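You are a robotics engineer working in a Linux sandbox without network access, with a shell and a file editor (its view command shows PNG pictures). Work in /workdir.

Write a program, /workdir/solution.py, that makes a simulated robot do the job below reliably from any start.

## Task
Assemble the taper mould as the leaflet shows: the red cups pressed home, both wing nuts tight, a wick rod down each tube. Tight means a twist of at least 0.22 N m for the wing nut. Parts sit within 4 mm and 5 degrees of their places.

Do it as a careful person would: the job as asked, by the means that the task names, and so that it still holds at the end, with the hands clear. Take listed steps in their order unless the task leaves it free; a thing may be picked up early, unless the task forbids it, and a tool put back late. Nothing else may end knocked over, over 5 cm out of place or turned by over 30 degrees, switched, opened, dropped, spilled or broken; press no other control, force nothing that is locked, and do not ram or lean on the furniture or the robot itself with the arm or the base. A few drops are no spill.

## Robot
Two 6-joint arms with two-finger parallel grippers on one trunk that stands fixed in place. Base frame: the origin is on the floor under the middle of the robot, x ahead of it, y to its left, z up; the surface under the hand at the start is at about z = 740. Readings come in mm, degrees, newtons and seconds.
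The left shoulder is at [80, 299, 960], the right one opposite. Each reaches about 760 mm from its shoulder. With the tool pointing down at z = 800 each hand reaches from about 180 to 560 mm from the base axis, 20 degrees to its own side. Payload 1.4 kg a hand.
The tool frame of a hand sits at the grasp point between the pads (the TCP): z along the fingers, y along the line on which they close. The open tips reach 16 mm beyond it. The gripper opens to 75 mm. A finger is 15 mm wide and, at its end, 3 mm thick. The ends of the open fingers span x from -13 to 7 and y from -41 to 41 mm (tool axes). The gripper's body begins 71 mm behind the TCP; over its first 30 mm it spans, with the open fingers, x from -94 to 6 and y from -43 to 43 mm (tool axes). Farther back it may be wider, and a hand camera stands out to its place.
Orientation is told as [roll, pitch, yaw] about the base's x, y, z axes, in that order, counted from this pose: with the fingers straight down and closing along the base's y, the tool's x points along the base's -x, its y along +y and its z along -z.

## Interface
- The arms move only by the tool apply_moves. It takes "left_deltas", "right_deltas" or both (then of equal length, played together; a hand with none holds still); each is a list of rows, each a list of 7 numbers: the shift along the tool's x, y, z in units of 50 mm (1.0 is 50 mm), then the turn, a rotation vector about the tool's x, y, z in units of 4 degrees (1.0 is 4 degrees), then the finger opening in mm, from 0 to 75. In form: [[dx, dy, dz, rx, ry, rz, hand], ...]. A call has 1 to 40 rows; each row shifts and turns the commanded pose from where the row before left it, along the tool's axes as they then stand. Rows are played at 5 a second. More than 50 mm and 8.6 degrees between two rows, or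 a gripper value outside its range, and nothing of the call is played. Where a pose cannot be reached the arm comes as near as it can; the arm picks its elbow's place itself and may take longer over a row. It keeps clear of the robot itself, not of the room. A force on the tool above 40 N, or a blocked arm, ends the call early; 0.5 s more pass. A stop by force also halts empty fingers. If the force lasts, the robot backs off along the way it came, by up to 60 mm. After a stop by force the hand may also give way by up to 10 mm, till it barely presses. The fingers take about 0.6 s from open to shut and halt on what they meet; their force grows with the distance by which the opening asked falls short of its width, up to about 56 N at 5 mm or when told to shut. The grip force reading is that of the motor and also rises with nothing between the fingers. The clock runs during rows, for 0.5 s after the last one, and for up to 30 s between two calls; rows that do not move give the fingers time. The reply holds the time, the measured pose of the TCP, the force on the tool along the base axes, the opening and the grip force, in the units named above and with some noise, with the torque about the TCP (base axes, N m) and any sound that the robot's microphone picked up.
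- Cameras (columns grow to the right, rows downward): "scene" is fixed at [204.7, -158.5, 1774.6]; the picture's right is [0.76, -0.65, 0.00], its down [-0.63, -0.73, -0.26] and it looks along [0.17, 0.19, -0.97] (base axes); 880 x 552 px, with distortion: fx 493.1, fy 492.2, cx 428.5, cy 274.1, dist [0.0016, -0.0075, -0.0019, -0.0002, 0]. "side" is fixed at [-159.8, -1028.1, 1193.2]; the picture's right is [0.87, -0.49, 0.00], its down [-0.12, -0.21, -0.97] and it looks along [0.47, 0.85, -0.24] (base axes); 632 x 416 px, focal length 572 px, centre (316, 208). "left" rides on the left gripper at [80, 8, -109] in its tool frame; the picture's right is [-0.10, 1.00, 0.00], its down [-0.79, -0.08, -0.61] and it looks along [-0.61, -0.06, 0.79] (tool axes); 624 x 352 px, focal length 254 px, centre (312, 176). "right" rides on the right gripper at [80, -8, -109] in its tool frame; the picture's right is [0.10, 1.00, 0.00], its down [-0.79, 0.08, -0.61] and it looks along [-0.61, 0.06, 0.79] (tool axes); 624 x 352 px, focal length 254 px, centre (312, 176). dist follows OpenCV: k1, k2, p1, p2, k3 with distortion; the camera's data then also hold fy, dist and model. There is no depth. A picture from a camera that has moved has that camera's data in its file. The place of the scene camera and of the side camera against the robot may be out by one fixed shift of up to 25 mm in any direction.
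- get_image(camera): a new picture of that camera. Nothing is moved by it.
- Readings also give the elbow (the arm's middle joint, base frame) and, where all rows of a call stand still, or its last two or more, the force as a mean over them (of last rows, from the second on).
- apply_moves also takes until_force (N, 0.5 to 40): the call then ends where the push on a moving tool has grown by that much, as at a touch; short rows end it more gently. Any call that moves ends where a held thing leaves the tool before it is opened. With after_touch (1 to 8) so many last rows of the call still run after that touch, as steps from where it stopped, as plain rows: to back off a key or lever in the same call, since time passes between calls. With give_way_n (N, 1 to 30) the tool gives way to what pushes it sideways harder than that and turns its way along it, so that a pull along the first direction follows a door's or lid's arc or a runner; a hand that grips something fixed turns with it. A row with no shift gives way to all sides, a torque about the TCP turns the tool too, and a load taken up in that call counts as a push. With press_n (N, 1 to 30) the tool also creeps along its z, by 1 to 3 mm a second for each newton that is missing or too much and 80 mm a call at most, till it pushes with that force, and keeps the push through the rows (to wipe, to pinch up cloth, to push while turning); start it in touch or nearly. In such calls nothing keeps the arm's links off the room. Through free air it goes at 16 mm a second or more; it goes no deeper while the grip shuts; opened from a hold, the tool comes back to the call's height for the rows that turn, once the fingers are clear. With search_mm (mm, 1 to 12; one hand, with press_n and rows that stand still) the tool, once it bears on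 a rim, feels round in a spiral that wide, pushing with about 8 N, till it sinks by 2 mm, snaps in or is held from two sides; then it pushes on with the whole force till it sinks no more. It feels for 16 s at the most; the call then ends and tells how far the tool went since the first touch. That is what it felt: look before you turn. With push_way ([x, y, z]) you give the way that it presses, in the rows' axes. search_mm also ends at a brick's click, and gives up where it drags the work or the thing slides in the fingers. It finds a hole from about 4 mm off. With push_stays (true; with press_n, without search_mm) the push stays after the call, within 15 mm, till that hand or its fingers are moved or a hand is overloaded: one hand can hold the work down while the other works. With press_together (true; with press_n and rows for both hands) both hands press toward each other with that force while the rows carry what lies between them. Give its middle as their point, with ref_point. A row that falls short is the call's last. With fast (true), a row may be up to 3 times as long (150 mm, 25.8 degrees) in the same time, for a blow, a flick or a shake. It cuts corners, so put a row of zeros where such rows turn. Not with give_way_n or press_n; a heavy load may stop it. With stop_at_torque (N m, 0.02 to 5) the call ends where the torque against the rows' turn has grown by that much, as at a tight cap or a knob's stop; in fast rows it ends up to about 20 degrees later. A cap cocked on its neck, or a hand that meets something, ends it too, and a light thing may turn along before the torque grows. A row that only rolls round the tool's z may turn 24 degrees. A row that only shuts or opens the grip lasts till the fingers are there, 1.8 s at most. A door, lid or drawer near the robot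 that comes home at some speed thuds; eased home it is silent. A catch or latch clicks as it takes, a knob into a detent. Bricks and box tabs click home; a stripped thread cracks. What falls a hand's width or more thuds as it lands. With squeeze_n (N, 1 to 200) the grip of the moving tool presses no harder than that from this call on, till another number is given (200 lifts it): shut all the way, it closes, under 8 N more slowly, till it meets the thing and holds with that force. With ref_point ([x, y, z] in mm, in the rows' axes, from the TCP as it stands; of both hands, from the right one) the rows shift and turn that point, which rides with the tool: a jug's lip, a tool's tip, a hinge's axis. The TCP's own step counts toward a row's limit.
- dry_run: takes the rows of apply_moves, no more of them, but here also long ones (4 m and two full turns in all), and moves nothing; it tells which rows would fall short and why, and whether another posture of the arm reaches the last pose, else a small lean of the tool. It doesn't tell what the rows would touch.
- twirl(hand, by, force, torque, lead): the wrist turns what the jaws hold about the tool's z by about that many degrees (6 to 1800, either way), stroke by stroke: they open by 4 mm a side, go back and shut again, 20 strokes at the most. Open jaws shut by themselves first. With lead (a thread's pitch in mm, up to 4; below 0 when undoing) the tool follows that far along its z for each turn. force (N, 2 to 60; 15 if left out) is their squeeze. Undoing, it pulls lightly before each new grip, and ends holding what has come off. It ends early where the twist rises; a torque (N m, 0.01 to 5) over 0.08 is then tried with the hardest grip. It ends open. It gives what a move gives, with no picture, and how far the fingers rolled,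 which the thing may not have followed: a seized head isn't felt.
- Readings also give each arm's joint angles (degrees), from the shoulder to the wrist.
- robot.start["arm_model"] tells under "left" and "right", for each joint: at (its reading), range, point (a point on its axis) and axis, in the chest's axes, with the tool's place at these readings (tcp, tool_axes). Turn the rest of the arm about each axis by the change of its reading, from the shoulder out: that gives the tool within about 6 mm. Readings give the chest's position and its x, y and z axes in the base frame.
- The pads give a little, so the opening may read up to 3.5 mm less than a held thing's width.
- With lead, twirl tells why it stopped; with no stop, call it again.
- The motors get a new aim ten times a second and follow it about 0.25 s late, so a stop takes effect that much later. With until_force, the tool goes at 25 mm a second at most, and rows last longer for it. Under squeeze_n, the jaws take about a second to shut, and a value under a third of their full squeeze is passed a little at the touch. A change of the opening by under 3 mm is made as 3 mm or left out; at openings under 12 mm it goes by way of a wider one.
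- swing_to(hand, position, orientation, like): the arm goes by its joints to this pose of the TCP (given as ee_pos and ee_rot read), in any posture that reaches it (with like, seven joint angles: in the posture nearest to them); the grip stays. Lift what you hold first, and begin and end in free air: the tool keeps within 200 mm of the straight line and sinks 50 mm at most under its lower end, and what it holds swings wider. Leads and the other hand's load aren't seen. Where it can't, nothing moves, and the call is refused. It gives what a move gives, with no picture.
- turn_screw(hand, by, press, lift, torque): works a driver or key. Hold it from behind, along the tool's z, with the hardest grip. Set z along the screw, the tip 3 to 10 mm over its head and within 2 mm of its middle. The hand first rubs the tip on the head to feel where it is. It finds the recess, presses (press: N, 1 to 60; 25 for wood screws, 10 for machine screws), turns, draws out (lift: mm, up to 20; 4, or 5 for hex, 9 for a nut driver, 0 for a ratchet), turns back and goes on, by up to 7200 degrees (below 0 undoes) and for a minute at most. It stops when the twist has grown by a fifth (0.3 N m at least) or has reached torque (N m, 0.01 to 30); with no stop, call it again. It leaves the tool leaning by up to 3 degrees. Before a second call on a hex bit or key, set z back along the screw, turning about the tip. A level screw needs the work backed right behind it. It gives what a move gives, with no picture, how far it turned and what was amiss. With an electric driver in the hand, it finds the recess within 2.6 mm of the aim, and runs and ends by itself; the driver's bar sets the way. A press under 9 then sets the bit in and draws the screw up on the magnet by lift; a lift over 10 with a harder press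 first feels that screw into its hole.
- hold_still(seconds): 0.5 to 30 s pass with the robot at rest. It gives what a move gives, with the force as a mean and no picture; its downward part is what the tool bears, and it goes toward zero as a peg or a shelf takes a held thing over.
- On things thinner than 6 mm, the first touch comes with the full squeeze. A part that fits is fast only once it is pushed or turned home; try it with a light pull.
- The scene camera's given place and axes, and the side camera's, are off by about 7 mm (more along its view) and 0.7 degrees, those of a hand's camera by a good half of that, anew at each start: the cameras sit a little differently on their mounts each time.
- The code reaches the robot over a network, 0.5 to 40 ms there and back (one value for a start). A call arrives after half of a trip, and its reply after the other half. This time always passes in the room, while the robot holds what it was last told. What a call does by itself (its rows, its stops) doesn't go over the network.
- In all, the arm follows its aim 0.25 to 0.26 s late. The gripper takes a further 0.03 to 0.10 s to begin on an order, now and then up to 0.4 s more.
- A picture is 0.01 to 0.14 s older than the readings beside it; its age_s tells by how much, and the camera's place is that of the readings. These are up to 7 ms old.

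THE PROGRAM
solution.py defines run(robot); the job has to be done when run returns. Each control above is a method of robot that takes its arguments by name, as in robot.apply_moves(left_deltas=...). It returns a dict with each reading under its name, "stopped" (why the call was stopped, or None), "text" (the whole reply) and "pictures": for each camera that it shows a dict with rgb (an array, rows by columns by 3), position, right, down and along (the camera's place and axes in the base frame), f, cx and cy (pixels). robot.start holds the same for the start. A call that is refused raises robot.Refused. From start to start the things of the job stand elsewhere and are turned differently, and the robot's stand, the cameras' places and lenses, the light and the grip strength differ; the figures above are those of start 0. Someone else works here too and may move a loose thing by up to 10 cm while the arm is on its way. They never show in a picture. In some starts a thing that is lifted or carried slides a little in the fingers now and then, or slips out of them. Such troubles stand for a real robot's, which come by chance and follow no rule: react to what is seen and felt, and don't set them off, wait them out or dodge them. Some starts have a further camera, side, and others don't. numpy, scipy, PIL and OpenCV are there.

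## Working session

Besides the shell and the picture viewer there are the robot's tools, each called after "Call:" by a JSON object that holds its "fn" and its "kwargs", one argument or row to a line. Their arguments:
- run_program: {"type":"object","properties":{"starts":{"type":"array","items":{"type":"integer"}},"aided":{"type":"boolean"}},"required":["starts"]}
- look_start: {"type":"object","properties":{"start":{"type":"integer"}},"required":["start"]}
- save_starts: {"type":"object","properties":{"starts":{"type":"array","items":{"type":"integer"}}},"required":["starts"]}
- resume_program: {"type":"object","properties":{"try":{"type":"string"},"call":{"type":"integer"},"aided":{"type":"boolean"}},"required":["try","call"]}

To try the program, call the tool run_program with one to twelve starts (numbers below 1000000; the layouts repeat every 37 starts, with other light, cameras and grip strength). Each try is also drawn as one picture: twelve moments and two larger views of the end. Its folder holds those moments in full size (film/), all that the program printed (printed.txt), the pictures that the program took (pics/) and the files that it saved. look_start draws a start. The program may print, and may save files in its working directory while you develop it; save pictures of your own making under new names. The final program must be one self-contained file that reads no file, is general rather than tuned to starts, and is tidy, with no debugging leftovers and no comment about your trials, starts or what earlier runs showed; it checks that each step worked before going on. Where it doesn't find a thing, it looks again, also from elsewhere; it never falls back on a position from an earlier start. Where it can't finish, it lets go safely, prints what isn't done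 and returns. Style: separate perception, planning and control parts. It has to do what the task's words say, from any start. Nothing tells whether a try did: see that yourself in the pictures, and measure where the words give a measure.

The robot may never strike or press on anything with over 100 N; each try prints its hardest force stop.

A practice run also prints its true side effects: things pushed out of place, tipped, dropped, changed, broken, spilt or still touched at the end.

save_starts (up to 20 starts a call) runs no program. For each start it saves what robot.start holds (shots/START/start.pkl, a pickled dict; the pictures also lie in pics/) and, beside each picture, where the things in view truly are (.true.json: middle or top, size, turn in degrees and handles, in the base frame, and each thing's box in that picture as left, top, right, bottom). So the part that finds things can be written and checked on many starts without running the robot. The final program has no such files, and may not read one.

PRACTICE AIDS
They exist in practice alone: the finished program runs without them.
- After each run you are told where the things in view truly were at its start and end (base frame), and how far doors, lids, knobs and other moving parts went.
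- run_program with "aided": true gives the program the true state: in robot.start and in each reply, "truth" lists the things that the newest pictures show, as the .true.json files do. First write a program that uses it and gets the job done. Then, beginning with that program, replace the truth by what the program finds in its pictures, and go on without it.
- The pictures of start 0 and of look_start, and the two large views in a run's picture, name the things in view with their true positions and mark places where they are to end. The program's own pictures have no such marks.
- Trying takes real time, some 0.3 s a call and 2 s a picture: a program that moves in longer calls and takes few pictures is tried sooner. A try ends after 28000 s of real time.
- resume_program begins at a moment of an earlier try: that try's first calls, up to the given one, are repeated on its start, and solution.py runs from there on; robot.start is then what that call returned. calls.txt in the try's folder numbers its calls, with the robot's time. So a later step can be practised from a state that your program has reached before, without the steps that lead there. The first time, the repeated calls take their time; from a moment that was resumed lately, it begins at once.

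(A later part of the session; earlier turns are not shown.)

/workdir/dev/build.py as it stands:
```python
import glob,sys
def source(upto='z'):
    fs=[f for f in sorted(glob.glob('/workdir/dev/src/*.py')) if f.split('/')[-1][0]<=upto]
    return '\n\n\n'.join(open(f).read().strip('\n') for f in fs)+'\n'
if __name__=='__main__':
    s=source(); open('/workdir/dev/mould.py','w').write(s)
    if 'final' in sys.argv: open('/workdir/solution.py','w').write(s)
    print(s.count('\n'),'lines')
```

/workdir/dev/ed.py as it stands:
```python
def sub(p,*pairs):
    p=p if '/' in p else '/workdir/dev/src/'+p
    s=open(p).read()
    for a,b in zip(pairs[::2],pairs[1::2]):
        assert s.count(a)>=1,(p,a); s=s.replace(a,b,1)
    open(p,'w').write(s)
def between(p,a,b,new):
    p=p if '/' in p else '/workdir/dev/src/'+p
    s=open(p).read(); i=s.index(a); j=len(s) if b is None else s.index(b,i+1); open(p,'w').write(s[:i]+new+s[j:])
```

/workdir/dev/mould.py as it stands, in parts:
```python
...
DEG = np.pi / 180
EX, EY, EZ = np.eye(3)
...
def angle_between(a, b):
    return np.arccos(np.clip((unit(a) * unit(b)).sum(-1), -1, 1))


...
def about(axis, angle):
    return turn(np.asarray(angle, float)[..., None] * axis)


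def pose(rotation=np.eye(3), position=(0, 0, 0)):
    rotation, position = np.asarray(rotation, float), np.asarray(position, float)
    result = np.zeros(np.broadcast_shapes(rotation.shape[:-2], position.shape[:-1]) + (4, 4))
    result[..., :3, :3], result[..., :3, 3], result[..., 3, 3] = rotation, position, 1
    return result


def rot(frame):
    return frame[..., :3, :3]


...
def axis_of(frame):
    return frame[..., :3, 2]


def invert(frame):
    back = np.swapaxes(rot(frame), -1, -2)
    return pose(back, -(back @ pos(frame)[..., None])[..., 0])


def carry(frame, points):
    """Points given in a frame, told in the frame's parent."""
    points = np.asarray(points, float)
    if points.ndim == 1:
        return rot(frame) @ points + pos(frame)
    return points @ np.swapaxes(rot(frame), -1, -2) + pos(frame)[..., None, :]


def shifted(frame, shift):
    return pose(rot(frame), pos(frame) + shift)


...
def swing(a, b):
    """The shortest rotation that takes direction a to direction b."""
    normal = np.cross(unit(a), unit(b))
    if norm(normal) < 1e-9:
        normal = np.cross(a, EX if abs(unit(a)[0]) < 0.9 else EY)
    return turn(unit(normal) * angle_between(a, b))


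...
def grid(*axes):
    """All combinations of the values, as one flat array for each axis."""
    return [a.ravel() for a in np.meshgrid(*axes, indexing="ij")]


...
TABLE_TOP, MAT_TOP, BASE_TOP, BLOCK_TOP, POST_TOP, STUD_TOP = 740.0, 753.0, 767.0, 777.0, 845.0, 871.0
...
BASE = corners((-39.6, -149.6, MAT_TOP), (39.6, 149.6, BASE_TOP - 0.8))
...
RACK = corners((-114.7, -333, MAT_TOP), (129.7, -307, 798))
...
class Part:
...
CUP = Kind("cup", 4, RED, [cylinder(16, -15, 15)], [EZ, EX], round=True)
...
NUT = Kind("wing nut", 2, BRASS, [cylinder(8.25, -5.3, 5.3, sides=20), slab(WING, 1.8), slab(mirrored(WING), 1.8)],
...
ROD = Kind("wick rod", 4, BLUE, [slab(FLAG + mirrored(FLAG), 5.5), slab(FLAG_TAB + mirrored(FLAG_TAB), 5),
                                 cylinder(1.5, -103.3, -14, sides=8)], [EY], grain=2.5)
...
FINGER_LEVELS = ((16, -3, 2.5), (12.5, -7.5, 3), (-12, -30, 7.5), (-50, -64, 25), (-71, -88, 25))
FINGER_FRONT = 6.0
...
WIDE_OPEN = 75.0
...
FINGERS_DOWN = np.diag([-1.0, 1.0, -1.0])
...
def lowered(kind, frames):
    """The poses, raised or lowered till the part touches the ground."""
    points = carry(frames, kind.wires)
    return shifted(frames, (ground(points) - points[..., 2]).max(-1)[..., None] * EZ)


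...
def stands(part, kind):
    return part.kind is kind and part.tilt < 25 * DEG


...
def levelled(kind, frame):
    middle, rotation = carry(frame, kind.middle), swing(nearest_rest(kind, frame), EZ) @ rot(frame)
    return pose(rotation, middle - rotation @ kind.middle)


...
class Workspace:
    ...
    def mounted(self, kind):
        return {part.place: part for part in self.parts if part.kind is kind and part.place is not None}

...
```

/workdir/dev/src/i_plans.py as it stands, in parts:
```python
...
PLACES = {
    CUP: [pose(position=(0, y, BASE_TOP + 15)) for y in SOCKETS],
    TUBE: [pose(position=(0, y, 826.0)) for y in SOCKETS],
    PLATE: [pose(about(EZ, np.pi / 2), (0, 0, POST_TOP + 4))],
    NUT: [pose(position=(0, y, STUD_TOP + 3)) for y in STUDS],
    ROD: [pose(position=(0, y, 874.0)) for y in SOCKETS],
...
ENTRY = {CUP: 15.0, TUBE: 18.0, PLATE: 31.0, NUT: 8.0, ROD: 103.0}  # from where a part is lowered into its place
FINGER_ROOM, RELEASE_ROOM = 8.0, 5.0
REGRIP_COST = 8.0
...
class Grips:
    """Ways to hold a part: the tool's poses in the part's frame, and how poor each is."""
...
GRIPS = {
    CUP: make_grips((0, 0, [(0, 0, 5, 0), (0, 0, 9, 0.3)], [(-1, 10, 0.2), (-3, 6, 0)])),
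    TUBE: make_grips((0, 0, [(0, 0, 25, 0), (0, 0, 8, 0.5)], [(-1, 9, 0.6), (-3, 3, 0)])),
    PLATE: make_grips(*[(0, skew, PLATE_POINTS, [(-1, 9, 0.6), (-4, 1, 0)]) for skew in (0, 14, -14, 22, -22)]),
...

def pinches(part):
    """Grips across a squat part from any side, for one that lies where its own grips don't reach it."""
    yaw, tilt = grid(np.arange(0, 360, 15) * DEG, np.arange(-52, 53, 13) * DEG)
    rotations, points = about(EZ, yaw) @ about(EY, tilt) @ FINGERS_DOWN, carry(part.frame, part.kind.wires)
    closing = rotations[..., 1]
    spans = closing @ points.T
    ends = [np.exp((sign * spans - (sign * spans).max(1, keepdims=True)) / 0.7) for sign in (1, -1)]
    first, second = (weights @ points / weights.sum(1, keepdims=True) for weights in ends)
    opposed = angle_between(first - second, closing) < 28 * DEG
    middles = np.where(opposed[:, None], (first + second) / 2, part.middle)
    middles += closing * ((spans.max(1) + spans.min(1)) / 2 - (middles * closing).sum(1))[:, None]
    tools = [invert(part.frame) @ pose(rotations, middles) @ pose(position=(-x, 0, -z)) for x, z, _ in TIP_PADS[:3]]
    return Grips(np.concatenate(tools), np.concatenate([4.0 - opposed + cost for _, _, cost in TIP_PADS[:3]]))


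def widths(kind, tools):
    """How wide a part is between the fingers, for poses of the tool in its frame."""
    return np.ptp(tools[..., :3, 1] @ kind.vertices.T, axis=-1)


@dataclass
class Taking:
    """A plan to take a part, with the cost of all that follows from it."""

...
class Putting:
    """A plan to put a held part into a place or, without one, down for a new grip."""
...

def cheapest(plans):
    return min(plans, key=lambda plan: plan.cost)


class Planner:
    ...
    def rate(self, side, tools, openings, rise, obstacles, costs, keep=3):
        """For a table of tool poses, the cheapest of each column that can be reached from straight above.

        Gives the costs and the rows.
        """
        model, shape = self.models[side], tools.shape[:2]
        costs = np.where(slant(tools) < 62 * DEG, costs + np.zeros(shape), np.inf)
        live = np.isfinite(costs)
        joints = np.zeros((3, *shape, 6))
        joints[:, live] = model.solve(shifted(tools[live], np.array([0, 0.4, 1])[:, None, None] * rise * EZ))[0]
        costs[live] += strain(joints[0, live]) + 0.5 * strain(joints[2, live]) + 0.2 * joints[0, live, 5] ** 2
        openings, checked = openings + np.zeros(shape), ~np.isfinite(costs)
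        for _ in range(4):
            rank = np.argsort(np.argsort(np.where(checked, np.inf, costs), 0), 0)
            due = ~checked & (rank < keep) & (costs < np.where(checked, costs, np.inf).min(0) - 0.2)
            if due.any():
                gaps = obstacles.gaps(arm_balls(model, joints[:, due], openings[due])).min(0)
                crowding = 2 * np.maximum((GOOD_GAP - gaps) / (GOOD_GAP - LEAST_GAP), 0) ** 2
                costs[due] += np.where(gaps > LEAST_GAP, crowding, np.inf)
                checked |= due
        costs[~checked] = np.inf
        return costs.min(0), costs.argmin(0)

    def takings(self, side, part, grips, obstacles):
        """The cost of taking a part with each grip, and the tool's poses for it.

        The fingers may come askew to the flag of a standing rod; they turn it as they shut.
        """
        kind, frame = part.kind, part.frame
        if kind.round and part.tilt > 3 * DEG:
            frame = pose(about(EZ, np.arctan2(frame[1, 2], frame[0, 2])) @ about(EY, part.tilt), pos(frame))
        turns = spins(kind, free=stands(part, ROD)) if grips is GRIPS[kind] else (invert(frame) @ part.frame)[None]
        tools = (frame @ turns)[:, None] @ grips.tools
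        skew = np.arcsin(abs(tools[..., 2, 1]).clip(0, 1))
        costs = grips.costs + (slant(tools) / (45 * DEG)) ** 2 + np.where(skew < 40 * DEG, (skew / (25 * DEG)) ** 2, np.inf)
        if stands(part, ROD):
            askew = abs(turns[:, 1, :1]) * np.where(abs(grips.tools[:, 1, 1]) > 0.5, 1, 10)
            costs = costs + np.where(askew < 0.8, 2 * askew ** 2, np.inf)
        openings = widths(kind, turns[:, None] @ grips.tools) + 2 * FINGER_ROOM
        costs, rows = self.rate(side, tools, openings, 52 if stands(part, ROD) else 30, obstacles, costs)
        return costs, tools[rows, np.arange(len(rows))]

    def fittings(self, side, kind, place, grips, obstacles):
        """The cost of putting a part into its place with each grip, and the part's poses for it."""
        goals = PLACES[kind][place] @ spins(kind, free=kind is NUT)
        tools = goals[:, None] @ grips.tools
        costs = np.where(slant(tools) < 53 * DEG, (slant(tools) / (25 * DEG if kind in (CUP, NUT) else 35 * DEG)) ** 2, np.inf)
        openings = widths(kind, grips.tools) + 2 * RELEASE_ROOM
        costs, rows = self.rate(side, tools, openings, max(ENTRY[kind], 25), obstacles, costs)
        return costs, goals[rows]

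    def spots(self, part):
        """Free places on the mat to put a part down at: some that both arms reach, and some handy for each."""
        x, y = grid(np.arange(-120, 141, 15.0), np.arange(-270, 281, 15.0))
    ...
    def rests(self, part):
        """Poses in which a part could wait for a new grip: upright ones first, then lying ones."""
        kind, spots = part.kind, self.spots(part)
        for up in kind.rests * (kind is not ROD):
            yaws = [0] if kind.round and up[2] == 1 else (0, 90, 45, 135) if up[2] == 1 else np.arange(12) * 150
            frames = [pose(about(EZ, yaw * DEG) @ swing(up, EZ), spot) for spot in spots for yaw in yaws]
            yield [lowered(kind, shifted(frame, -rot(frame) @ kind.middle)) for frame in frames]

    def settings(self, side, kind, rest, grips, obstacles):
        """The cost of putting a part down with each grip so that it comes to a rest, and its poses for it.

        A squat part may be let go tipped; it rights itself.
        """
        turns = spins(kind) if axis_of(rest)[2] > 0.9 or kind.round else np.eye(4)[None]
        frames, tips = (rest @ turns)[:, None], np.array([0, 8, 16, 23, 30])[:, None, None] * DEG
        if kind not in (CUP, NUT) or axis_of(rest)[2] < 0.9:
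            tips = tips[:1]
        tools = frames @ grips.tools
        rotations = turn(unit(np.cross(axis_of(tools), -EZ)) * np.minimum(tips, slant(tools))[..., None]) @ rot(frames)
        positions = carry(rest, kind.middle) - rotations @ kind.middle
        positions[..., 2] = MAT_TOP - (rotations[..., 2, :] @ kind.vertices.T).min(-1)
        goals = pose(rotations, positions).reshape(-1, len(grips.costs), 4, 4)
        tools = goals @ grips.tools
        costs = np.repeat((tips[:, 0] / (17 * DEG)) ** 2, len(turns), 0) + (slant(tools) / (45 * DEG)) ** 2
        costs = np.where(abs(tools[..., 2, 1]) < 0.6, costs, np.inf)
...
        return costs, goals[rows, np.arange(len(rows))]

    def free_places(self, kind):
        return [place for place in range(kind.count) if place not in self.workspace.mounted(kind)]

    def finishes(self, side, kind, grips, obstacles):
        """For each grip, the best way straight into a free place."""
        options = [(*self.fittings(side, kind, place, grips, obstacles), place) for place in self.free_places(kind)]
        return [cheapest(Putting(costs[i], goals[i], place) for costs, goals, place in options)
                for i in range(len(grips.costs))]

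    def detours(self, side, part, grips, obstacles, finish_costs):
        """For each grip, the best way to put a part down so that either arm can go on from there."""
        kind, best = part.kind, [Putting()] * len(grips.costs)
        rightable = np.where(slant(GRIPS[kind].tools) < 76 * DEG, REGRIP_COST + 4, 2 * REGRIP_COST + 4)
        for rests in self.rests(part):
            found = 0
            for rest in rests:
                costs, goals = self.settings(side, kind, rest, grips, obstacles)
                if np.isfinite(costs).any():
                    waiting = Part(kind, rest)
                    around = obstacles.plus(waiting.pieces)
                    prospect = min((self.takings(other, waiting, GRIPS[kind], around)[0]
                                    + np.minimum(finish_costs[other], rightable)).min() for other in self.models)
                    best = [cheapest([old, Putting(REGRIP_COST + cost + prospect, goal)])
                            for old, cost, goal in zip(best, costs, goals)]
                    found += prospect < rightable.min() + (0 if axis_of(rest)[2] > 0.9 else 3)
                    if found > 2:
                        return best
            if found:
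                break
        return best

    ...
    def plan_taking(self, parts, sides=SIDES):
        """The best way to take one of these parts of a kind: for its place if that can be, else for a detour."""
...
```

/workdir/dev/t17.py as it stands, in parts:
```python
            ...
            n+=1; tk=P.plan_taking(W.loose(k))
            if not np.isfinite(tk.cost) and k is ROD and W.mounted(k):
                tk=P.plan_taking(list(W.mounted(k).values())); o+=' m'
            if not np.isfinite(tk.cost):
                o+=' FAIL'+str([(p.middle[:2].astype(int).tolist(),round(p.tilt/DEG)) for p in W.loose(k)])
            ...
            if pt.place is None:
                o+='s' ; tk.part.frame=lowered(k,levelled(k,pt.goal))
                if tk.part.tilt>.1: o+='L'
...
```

```bash
cd /workdir; python3 - <<'E'
import sys; sys.path.insert(0,'dev')
from ed import *
between('i_plans.py','def pinches','def widths','''def pinches(part):
    """Grips across a squat part from any side, for one that lies where its own grips don't reach it."""
    yaw, skew, tilt = grid(np.arange(0, 360, 15) * DEG, np.arange(-24, 25, 12) * DEG, np.arange(-48, 49, 16) * DEG)
    rotations = about(EZ, yaw) @ about(EX, skew) @ about(EY, tilt) @ FINGERS_DOWN
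    points, closing = carry(part.frame, part.kind.wires), rotations[..., 1]
    spans = closing @ points.T
    ends = [np.exp((sign * spans - (sign * spans).max(1, keepdims=True)) / 0.7) for sign in (1, -1)]
    first, second = (weights @ points / weights.sum(1, keepdims=True) for weights in ends)
    opposed = angle_between(first - second, closing) < 28 * DEG
    middles = np.where(opposed[:, None], (first + second) / 2, part.middle)
    middles += closing * ((spans.max(1) + spans.min(1)) / 2 - (middles * closing).sum(1))[:, None]
    tools = pose(rotations, middles) @ pose(position=(2, 0, -7))
    lifts = np.maximum(points[:, 2].min() + 1.2 - lowest_tip(tools, np.ptp(spans, axis=1) + 2 * FINGER_ROOM), 0)
    return Grips(invert(part.frame) @ shifted(tools, lifts[:, None] * EZ), 4.0 - opposed + (lifts / 4) ** 2)[lifts < 7]


def lowest_tip(tools, openings):
    """The height of the lowest point of the fingers."""
    side = np.array([(x, 0, z) for z, back, _ in FINGER_LEVELS for x in (back, FINGER_FRONT)])
    return carry(tools, side)[..., 2].min(-1) - abs(tools[..., 2, 1]) * (openings / 2 + 3)


''')
sub('i_plans.py','[(-1, 10, 0.2), (-3, 6, 0)]','[(-1, 10, 0.2), (-3, 6, 0), (-1, 12.5, 1.5)]','[(-1, 9, 0.6), (-3, 3, 0)]','[(-1, 9, 0.6), (-3, 3, 0), (-1, 12, 1.8)]',
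'52 if stands(part, ROD) else 30,','lift_height(part),',
'''def cheapest(''','''def lift_height(part):
    """How far a part has to be lifted straight up before it can be carried off."""
    if stands(part, ROD):
        return ENTRY[ROD] if abs(part.frame[1, 3]) < BASE[:, 1].max() else RACK[:, 2].max() - MAT_TOP + 7
    return 30.0


def cheapest(''',
'''        kind, spots = part.kind, self.spots(part)
        for up in kind.rests * (kind is not ROD):
            yaws = [0] if kind.round and up[2] == 1 else (0, 90, 45, 135) if up[2] == 1 else np.arange(12) * 150
            frames = [pose(about(EZ, yaw * DEG) @ swing(up, EZ), spot) for spot in spots for yaw in yaws]
''','''        kind, spots = part.kind, self.spots(part)
        if kind is ROD:
            yield [PLACES[ROD][place] for place in self.free_places(ROD)[:-1]]
        for rotation in [swing(up, EZ) for up in kind.rests] + [rot(part.frame)] * (kind is NUT):
            yaws = np.arange(12) * 150 if rotation[2, 2] < 0.99 else [0] if kind.round else (0, 90, 45, 135)
            frames = [pose(about(EZ, yaw * DEG) @ rotation, spot) for spot in spots for yaw in yaws]
''',
'''upright ones first, then lying ones."""''','''upright ones first, then lying ones."""''',
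'''        if kind not in (CUP, NUT) or axis_of(rest)[2] < 0.9:
            tips = tips[:1]
''','''        if kind not in (CUP, NUT) or axis_of(rest)[2] < 0.9:
            tips = tips[:1]
''',
'''        positions[..., 2] = MAT_TOP - (rotations[..., 2, :] @ kind.vertices.T).min(-1)
''','''        positions[..., 2] = carry(rest, kind.vertices)[:, 2].min() - (rotations[..., 2, :] @ kind.vertices.T).min(-1)
''',
'''        costs = np.where(abs(tools[..., 2, 1]) < 0.6, costs, np.inf)
        costs, rows = self.rate(side, tools, widths(kind, grips.tools) + 2 * RELEASE_ROOM, 30, obstacles, costs, keep=5)
''','''        openings = widths(kind, grips.tools) + 2 * RELEASE_ROOM
        falls = np.maximum(MAT_TOP + 1.2 - lowest_tip(tools, openings), 0)
        goals, tools = (shifted(frames, falls[..., None] * EZ) for frames in (goals, tools))
        costs = np.where((abs(tools[..., 2, 1]) < 0.6) & (falls < 8), costs + (falls / 2.5) ** 2, np.inf)
        costs, rows = self.rate(side, tools, openings, lift_height(Part(kind, rest)), obstacles, costs, keep=5)
''',
'''place) for place in self.free_places(kind)]
''','''place)
                   for place in self.free_places(kind)[-1 if kind is ROD else 0:]]
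''','''        """For each grip, the best way straight into a free place."""''','''        """For each grip, the best way straight into a free place. Rods fill the tube farthest from the rack first."""''',
'''                    best = [cheapest([old, Putting(REGRIP_COST + cost + prospect, goal)])''','''                    prospect = min(prospect, 4 * REGRIP_COST)
                    best = [cheapest([old, Putting(REGRIP_COST + cost + prospect, goal)])''',
'''        openings, checked = openings + np.zeros(shape), ~np.isfinite(costs)
''','''        openings = openings + np.zeros(shape)
        checked = ~np.isfinite(costs) | (openings > WIDE_OPEN)
        costs[checked] = np.inf
''')
sub('/workdir/dev/t17.py','''            if not np.isfinite(tk.cost) and k is ROD and W.mounted(k):
                tk=P.plan_taking(list(W.mounted(k).values())); o+=' m'
''','',"tk.part.frame=lowered(k,levelled(k,pt.goal))","tk.part.frame=pt.goal if k is ROD else lowered(k,levelled(k,pt.goal))")
E
python3 dev/build.py
(python3 dev/t17.py $(seq 0 2 36) > /tmp/o1 2>&1 & python3 dev/t17.py $(seq 1 2 36) >/tmp/o2 2>&1; wait); cat /tmp/o1 /tmp/o2 | sort -n | sed -E 's/ [lr]([0-9]|[12][0-9]|30)>([0-9]|[12][0-9]|30)( |$)/ . /g; s/ [lr]([0-9]|[12][0-9]|30)>([0-9]|[12][0-9]|30)( |$)/ . /g; s/\. +/./g'
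```

```text
1750 lines
0 [460  30] C: ..l38>53 l32>32sL l15>59s .T: ....P: .sk14 off0 N: r1>1sL r51>45s .r7>7sL l44>52s .R: r38>38 ...15s
1 [510  30] C: ....T: ....P: l47>47 sk14 off64 N: r1>1sL r44>52s .r32>32sL r44>52s .R: r53>53s .r53>53s .r53>53 r45>45 12s
2 [460 -20] C: ....T: ...l15>15sL r37>53 P: .sk14 off0 N: r16>56s .r16>16sL l44>52s .R: r38>38 ...11s
3 [510 -20] C: ...l40>53 T: ..l8>8sL l52>38 l8>8sL r40>53 P: l47>47 sk14 off34 N: r44>45s .r0>0sL r51>45s .R: r38>38s r53>38sL l60>30 r38>38s r53>38sL l60>30 r38>38 r38>38 17s
4 [510 -20] C: ...l49>55sL l0>60s .T: ...l38>38 P: r47>47 sk14 off64 N: r0>0sL l44>52s .FAIL[([46, -247], 119)] R: r38>38s r30>30s .r45>45s .r45>45 r38>38 13s
5 [ 460 -120] C: ....T: ..l38>53 FAIL[([214, 395], 90)] P: .sk14 off3 N: r22>22sL r51>45s .r9>9sL r51>45s .R: ....14s
6 [ 510 -120] C: ...l45>45 T: ..l38>38 l45>45 P: .sk14 off5 N: r1>1sL r51>45s .r0>0sL l51>45s .R: r38>38 r38>38 r38>38 r45>45 12s
7 [510  80] C: ...l49>35s .T: ....P: l47>47 sk14 off34 N: r44>45s .r0>0sL r51>45s .R: r53>53s .r53>53s .r53>53 r45>45 10s
8 [460 -20] C: ..l38>38sL r52>38 l27>51s .T: ....P: .sk14 off0 N: r20>49s .r0>0sL l44>52s .R: r38>38 ...14s
9 [510 -70] C: .l38>38 l38>38 r15>52s .T: ..l38>38 .P: r47>47 sk14 off34 N: r44>45s .FAIL[([72, -254], 119)] R: r45>45 r38>38s .r38>38 r38>38 7s
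10 [460  30] C: ....T: ....P: l33>33 sk14 off1 N: r1>1sL r51>45s .r0>0sL r44>52s .R: r38>38s l38>38 r38>38s .r38>38 .15s
11 [410 -20] C: ....T: ..l38>53 l38>53 P: .sk0 off0 N: r41>41sL r1>1sL r44>45s .r0>0sL l44>45s .R: ....12s
12 [ 510 -120] C: ..l38>38 l45>45 T: ..r38>38 l53>53 P: FAIL[([127, 0], 0)] N: r52>45s .r24>19sL l44>52s .R: r45>45 r38>38 r45>45 FAIL[([44, -319], 0)] 10s
13 [510 -20] C: ..l38>38 l23>51s .T: ...l0>0sL r37>53 P: FAIL[([127, 0], 0)] N: r12>12sL r52>45s .r16>16sL r51>45s .R: r45>45s r53>38sL l52>38 r45>45s r30>30s r30>30s r30>30s r30>30s r30>30s r30>30s 23s
14 [510  30] C: ....T: ..l8>8sL l52>38 l8>8sL r37>53 P: .sk14 off36 N: r48>31s .r0>0sL r51>45s .R: r30>30s r53>38sL l38>53 r30>30s r38>38s r38>38s r38>38s r38>38s r38>38s r38>38s 21s
15 [460 -20] C: ....T: .l38>53 l8>8sL l52>38 l33>60s .P: r33>33 sk14 off31 N: r9>9sL r51>45s .r16>50s .R: r45>45 r38>38 ..10s
16 [460  30] C: ....T: ...l38>53 P: .sk14 off1 N: r1>1sL r51>45s .r16>16sL r51>45s .R: r30>30s l38>38 r38>38s .r38>38 .13s
17 [510 -70] C: ...l38>38 T: ..l38>38 .P: r47>47 sk14 off34 N: r52>45s .r32>32sL l51>45s .R: r45>45 r38>38s .r38>38 r45>45 9s
18 [510  30] C: ...l27>51s .T: ....P: l47>47 sk14 off64 N: r9>9sL r44>52s .r0>0sL r51>45s .R: r53>53s .r53>53s .r53>53 r45>45 15s
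19 [ 460 -120] C: ...l45>45 T: ...l15>0sL l38>53 P: .sk14 off1 N: r0>0sL l44>52s .FAIL[([103, -389], 85)] R: ....10s
20 [510 -70] C: ...l45>45sL r40>53 T: ...l38>53 P: .sk14 off6 N: r44>45s .r29>17sL l44>52s .R: r45>45 r38>38 ..13s
21 [410  30] C: ...l27>51s .T: ....P: .sk0 off1 N: l44>45s .r16>57s .R: ....9s
22 [460  30] C: ...l15>21sL l45>45 T: ...l15>21sL r38>53 P: l33>33 sk14 off1 N: r0>0sL l51>45s .r16>16sL r51>45s .R: r45>45 r38>38 ..18s
23 [510 -70] C: ...l38>38 T: ..l38>38 l8>8sL r37>53 P: .sk14 off6 N: r29>29sL r51>45s .FAIL[([0, -388], 67)] R: r45>45 r38>38 ..9s
24 [510  80] C: ...l30>44s .T: ..l38>38 l38>53 P: FAIL[([127, 0], 0)] N: r12>12sL r44>52s .r16>16sL r51>45s .R: r53>53s l38>52sL l45>45 r53>53s l38>52sL l60>30 r53>53s r53>53s r53>53s r53>53s 18s
25 [410 -70] C: ...l38>40sL l23>38s .T: ...FAIL[([-191, 185], 90)] P: .sk0 off1 N: r16>16sL l44>45s .r29>29sL r44>45s .R: ....15s
26 [510  30] C: ....T: ...l8>8sL r52>38 P: l47>47 sk14 off34 N: r32>47s .r0>0sL r44>52s .R: r38>38s r53>38sL l52>38 r38>38s r53>38sL l45>45 r45>45 r38>38 17s
27 [ 460 -120] C: ...l38>38 T: ...l23>23sL l38>53 P: .sk0 off30 N: r34>42 r16>16sL l44>52s .R: ....12s
28 [510 -70] C: ....T: ..l8>8sL r37>53 l15>0sL r37>53 P: .sk14 off5 N: r0>0sL r51>45s .r32>32sL r44>52s .R: r38>38 r38>38 ..19s
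29 [510 -20] C: .l40>53 l27>51s .l40>38sL l8>59s .T: ...l8>8sL l52>38 P: .sk14 off36 N: r7>7sL r51>45s .r39>39s .R: r30>30s r53>38sL l45>45 r30>30s r53>38sL l45>45 r38>38 .16s
30 [ 460 -120] C: ...l53>53 T: ...r23>23sL r37>53 P: .sk0 off0 N: r52>45s .r20>25sL r51>45s .R: ....8s
31 [410 -70] C: ...r29>52s .T: ....P: .sk0 off1 N: r0>0sL l44>45s .r0>0sL r44>45s .R: ....20s
32 [510 -70] C: ...l38>38 T: .l38>38 l45>45 l53>53 P: FAIL[([127, 0], 0)] N: r1>1sL r51>45s .FAIL[([121, -249], 119)] R: r53>53s r38>38 r45>45s .r45>45 r53>53 6s
33 [510  30] C: ...l38>38 T: ...FAIL[([219, 254], 90)] P: FAIL[([127, 0], 0)] N: r47>30 r39>39sL r44>52s .R: r45>45s .r45>45s .r45>45 r45>45 8s
34 [510  80] C: ....T: ....P: FAIL[([127, 0], 0)] N: r16>16sL r51>45s .r16>16sL l44>45s .R: r53>53s l38>38 r53>53s l38>52sL l60>30 r53>53s r38>52sL l60>30 r53>53 16s
35 [460 -20] C: ...l15>15sL r47>45 T: ....P: .sk14 off1 N: r44>52s .r16>16sL l44>45s .R: r38>38 ...9s
36 [460  30] C: ...l41>51s .T: ....P: l33>33 sk14 off1 N: r20>42s .r0>0sL r51>45s .R: r38>38s l38>38 r38>38s l38>38 r38>38 .9s
```

```bash
cd /workdir; wc -l dev/src/*.py; cat dev/src/a_geometry.py dev/src/b_shapes.py
```

```text
  125 dev/src/a_geometry.py
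  157 dev/src/b_shapes.py
  163 dev/src/c_kinematics.py
  236 dev/src/d_edges.py
  106 dev/src/e_board.py
  300 dev/src/f_parts.py
  100 dev/src/g_workspace.py
  106 dev/src/h_clearance.py
  302 dev/src/i_plans.py
  141 dev/src/m_arm.py
 1736 total
"""Assembles the taper mould: cups, tubes, guide plate, wing nuts, wick rods, in the leaflet's order.

The parts of this file: geometry, kinematics, perception, planning, control, and the job itself.
Lengths are in mm and angles in radians. Unless a name says otherwise, places are told in the board's
frame: the origin lies under the middle of the mould base, y runs along the mould and z is the height
above the floor. A pose is a 4 x 4 matrix.
"""
from dataclasses import dataclass, field

import cv2
import numpy as np
from scipy.spatial import ConvexHull
from scipy.spatial.transform import Rotation

# ======================================================================================================
# Geometry
# ======================================================================================================

DEG = np.pi / 180
EX, EY, EZ = np.eye(3)


def norm(v):
    return np.linalg.norm(v, axis=-1)


def unit(v):
    v = np.asarray(v, float)
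    return v / (norm(v)[..., None] + 1e-12)


def angle_between(a, b):
    return np.arccos(np.clip((unit(a) * unit(b)).sum(-1), -1, 1))


def wrap(angle, period=2 * np.pi):
    return (angle + period / 2) % period - period / 2


def turn(vector):
    """Rotation matrices of rotation vectors."""
    vector = np.array(vector, float)
    return Rotation.from_rotvec(vector.reshape(-1, 3)).as_matrix().reshape(vector.shape[:-1] + (3, 3))


def turn_vector(matrix):
    return Rotation.from_matrix(np.array(matrix).reshape(-1, 3, 3)).as_rotvec().reshape(matrix.shape[:-2] + (3,))


def about(axis, angle):
    return turn(np.asarray(angle, float)[..., None] * axis)


def pose(rotation=np.eye(3), position=(0, 0, 0)):
    rotation, position = np.asarray(rotation, float), np.asarray(position, float)
    result = np.zeros(np.broadcast_shapes(rotation.shape[:-2], position.shape[:-1]) + (4, 4))
    result[..., :3, :3], result[..., :3, 3], result[..., 3, 3] = rotation, position, 1
    return result


def rot(frame):
    return frame[..., :3, :3]


def pos(frame):
    return frame[..., :3, 3]


def axis_of(frame):
    return frame[..., :3, 2]


def invert(frame):
    back = np.swapaxes(rot(frame), -1, -2)
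    return pose(back, -(back @ pos(frame)[..., None])[..., 0])


def carry(frame, points):
    """Points given in a frame, told in the frame's parent."""
    points = np.asarray(points, float)
    if points.ndim == 1:
        return rot(frame) @ points + pos(frame)
    return points @ np.swapaxes(rot(frame), -1, -2) + pos(frame)[..., None, :]


def shifted(frame, shift):
    return pose(rot(frame), pos(frame) + shift)


def nudged(frame, step):
    """A frame shifted by step[:3] and turned about its own origin by step[3:], along the parent's axes."""
    return pose(turn(step[..., 3:]) @ rot(frame), pos(frame) + step[..., :3])


def difference(a, b):
    """The step that nudges frame b onto frame a."""
    return np.concatenate([pos(a) - pos(b), turn_vector(rot(a) @ np.swapaxes(rot(b), -1, -2))], -1)


def blend(a, b, share):
    return nudged(a, np.asarray(share, float)[..., None] * difference(b, a))


def swing(a, b):
    """The shortest rotation that takes direction a to direction b."""
    normal = np.cross(unit(a), unit(b))
    if norm(normal) < 1e-9:
        normal = np.cross(a, EX if abs(unit(a)[0]) < 0.9 else EY)
    return turn(unit(normal) * angle_between(a, b))


def heading(angle):
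    angle = np.asarray(angle, float)
    return np.stack([np.cos(angle), np.sin(angle), np.zeros_like(angle)], -1)


def grid(*axes):
    """All combinations of the values, as one flat array for each axis."""
    return [a.ravel() for a in np.meshgrid(*axes, indexing="ij")]


def corners(low, high):
    return np.stack(grid(*zip(low, high)), 1).astype(float)


# ======================================================================================================
# Shapes: the board, the parts and the hand, as convex pieces given by their vertices
# ======================================================================================================


def cylinder(radius, low, high, centre=(0, 0), sides=32):
    ring = radius * heading(np.arange(sides) * 2 * np.pi / sides) + (*centre, 0)
    return np.r_[ring + low * EZ, ring + high * EZ]


def slab(outline, thickness):
    """A flat piece with this outline in x and z."""
    return np.array([(x, y, z) for x, z in outline for y in (-thickness / 2, thickness / 2)], float)


def mirrored(outline):
    return [(-x, z) for x, z in outline]


def faces(piece):
    """The planes round a piece; a point's height over them is negative inside."""
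    return np.unique(ConvexHull(piece).equations.round(4), axis=0)


def skin(pieces, step):
    """Points that lie about a step apart just under the surface."""
    points = []
    for piece in pieces:
        low, high, planes = piece.min(0), piece.max(0), faces(piece)
        counts = np.ceil((high - low) / step)
        inner = np.stack(grid(*(a + (np.arange(n) + 0.5) * (b - a) / n for a, b, n in zip(low, high, counts))), 1)
        height = (inner @ planes[:, :3].T + planes[:, 3]).max(1)
        points.append(inner[(height <= 0) & (height > -step)])
    return np.concatenate(points)


def wireframe(pieces, step):
    """Points along the edges of the pieces, at most a step apart."""
    points = []
    for piece in pieces:
        hull = ConvexHull(piece)
        for face, (triangle, neighbours) in enumerate(zip(hull.simplices, hull.neighbors)):
            for corner, other in enumerate(neighbours):
                if other > face and norm(hull.equations[face] - hull.equations[other]) > 1e-6:
                    a, b = piece[np.delete(triangle, corner)]
                    points.append(np.linspace(a, b, int(norm(b - a) / step) + 2))
    return np.unique(np.concatenate(points).round(2), axis=0)


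def bounds(pieces, margin=0.0):
    return np.array([(piece.min(0) - margin, piece.max(0) + margin) for piece in pieces]).reshape(-1, 2, 3)


TABLE_TOP, MAT_TOP, BASE_TOP, BLOCK_TOP, POST_TOP, STUD_TOP = 740.0, 753.0, 767.0, 777.0, 845.0, 871.0
SOCKETS, STUDS, RACK_HOLES = (-78.0, -26.0, 26.0, 78.0), (-132.0, 132.0), (-96.0, -26.0, 44.0, 116.0)
BOARD = corners((-150, -380, TABLE_TOP), (170, 380, MAT_TOP))
MAT = corners((-145, -375, TABLE_TOP), (165, 375, MAT_TOP - 0.8))
BASE = corners((-39.6, -149.6, MAT_TOP), (39.6, 149.6, BASE_TOP - 0.8))
BLOCK = corners((-28, -110, BASE_TOP), (28, 110, BLOCK_TOP))
RACK = corners((-114.7, -333, MAT_TOP), (129.7, -307, 798))
RESTS = [corners((94, y - 5, MAT_TOP), (160, y + 5, 767)) for y in (-102, 102)]
PEGS = [(x, 320, 8.5, 772) for x in (-95, -25, 45, 115)] + [(x, -225, 3, 762) for x in (-39, 59)]
POSTS = [cylinder(radius, BASE_TOP, top, (0, y), 12) for y in STUDS for radius, top in ((8, POST_TOP), (4, STUD_TOP))]

# Colour contrasts: weights of log R, G, B whose sum is lower on the thing than round it.
GREEN, OFF_GREEN, RED, BLUE = (2, -2, 0), (-1, 2, -1), (-1, 1, 0), (1, 0, -1)
BRASS, WOOD, DARK, BRIGHT = (-0.5, -0.5, 1), (-2, 2, 0), (0.4, 0.4, 0.4), (0, 0, -0.8)
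LIT_WOOD, HOLE_IN_WOOD = (-0.8, 0, 0), (0.8, 0, 0)


@dataclass(eq=False)
class Kind:
    """A kind of part. Its z is the axis that points up in the finished mould."""

    name: str
    count: int
    colour: tuple
    pieces: list
    rests: list  # the directions of the part that can point up when it lies on something level
    round: bool = False  # alike at any turn about z; the others are alike after half a turn
    grain: float = 3.0  # the size of the smallest features that tell its pose
    coloured: float = 0.94  # the share of its width that shows its colour; a tube's sides mirror the table

    def __post_init__(self):
        self.vertices = np.concatenate(self.pieces)
        shown = [piece * (self.coloured, self.coloured, 1) for piece in self.pieces]
        self.skin = skin(shown, 0.7 * self.grain).astype(np.float32)
        self.wires = wireframe(self.pieces, max(self.grain, 6)).astype(np.float32)
        self.middle = self.skin.mean(0)
        self.radius = norm(self.vertices - self.middle).max()


@dataclass(eq=False)
class Part:
    kind: Kind
    frame: np.ndarray
    views: list = field(default_factory=list)  # the latest pictures that show it where it is
    place: int = None  # the number of its place, once it is in the mould

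    @property
    def middle(self):
        return carry(self.frame, self.kind.middle)

    @property
    def pieces(self):
        return [carry(self.frame, piece) for piece in self.kind.pieces]

    @property
    def tilt(self):
        return angle_between(axis_of(self.frame), EZ)


WING = [(8, -3.3), (15, -0.4), (19.1, 8.8), (17, 15.7), (11.1, 15), (7, 6.5)]
FLAG, FLAG_TAB = [(14.9, -7), (14.9, 4.6), (9, 10.65)], [(10.6, -7), (4.9, -14.3)]
PLATE_OUTLINE = [(i * x, j * y) for x, y in ((150, 17), (145, 22)) for i in (-1, 1) for j in (-1, 1)]

CUP = Kind("cup", 4, RED, [cylinder(16, -15, 15)], [EZ, EX], round=True)
TUBE = Kind("tube", 4, BRIGHT, [cylinder(12, -41, 41)], [EZ, EX], round=True, coloured=0.65)
PLATE = Kind("guide plate", 1, BRIGHT, [np.array([(x, y, z) for x, y in PLATE_OUTLINE for z in (-4.0, 4.0)])], [EZ],
             grain=8.0, coloured=1.0)
NUT = Kind("wing nut", 2, BRASS, [cylinder(8.25, -5.3, 5.3, sides=20), slab(WING, 1.8), slab(mirrored(WING), 1.8)],
           [EZ, about(EX, -119 * DEG) @ EZ], grain=2.0, coloured=1.0)
ROD = Kind("wick rod", 4, BLUE, [slab(FLAG + mirrored(FLAG), 5.5), slab(FLAG_TAB + mirrored(FLAG_TAB), 5),
                                 cylinder(1.5, -103.3, -14, sides=8)], [EY], grain=2.5)
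KINDS = (PLATE, CUP, ROD, NUT, TUBE)

# A finger by its levels from the tip on: z, the x of its back, its thickness. Its front is flat.
FINGER_LEVELS = ((16, -3, 2.5), (12.5, -7.5, 3), (-12, -30, 7.5), (-50, -64, 25), (-71, -88, 25))
FINGER_FRONT = 6.0
FINGER_OUTLINE = np.array([(6.18, 21.56, -46), (6.09, 7.54, -12.35), (5.8, 2.94, 14.57), (5.3, 0.35, 16.48),
                           (-7.43, -0.46, 12.56), (-44.06, 1.66, -28)])
HAND_BODY = [corners((-94, -43, -90), (6, 43, -68)), cylinder(32, -196, -90, (-44, 0), 10)]
WIDE_OPEN = 75.0


def finger_pieces(opening):
    return [np.array([(x, side * (opening / 2 + y), z) for z, back, thickness in levels
                      for x in (back, FINGER_FRONT) for y in (0, thickness)])
            for side in (1, -1) for levels in (FINGER_LEVELS[:3], FINGER_LEVELS[2:])]


def hand_pieces(opening):
    return finger_pieces(opening) + HAND_BODY


def camera_pieces(seat):
    housing = carry(seat, corners((-14, -14, -26), (14, 14, 1)))
    return [housing, np.r_[corners((-20, -7, -124), (-18, 7, -108)), carry(seat, corners((-7, 0, -26), (7, 8, -12)))]]


PLATFORM = corners((-250, -420, 810), (160, 420, 893))


def link_pieces(shoulder, points):
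    """Rough boxes round the arm's links, from the points of its joints."""
    cube, joints = corners((-38, -38, -38), (38, 38, 38)), carry(shoulder, points)
    return [np.r_[cube + a, cube + b] for a, b in zip(joints[1:4], joints[2:5])] + [1.6 * cube + joints[4]]
```

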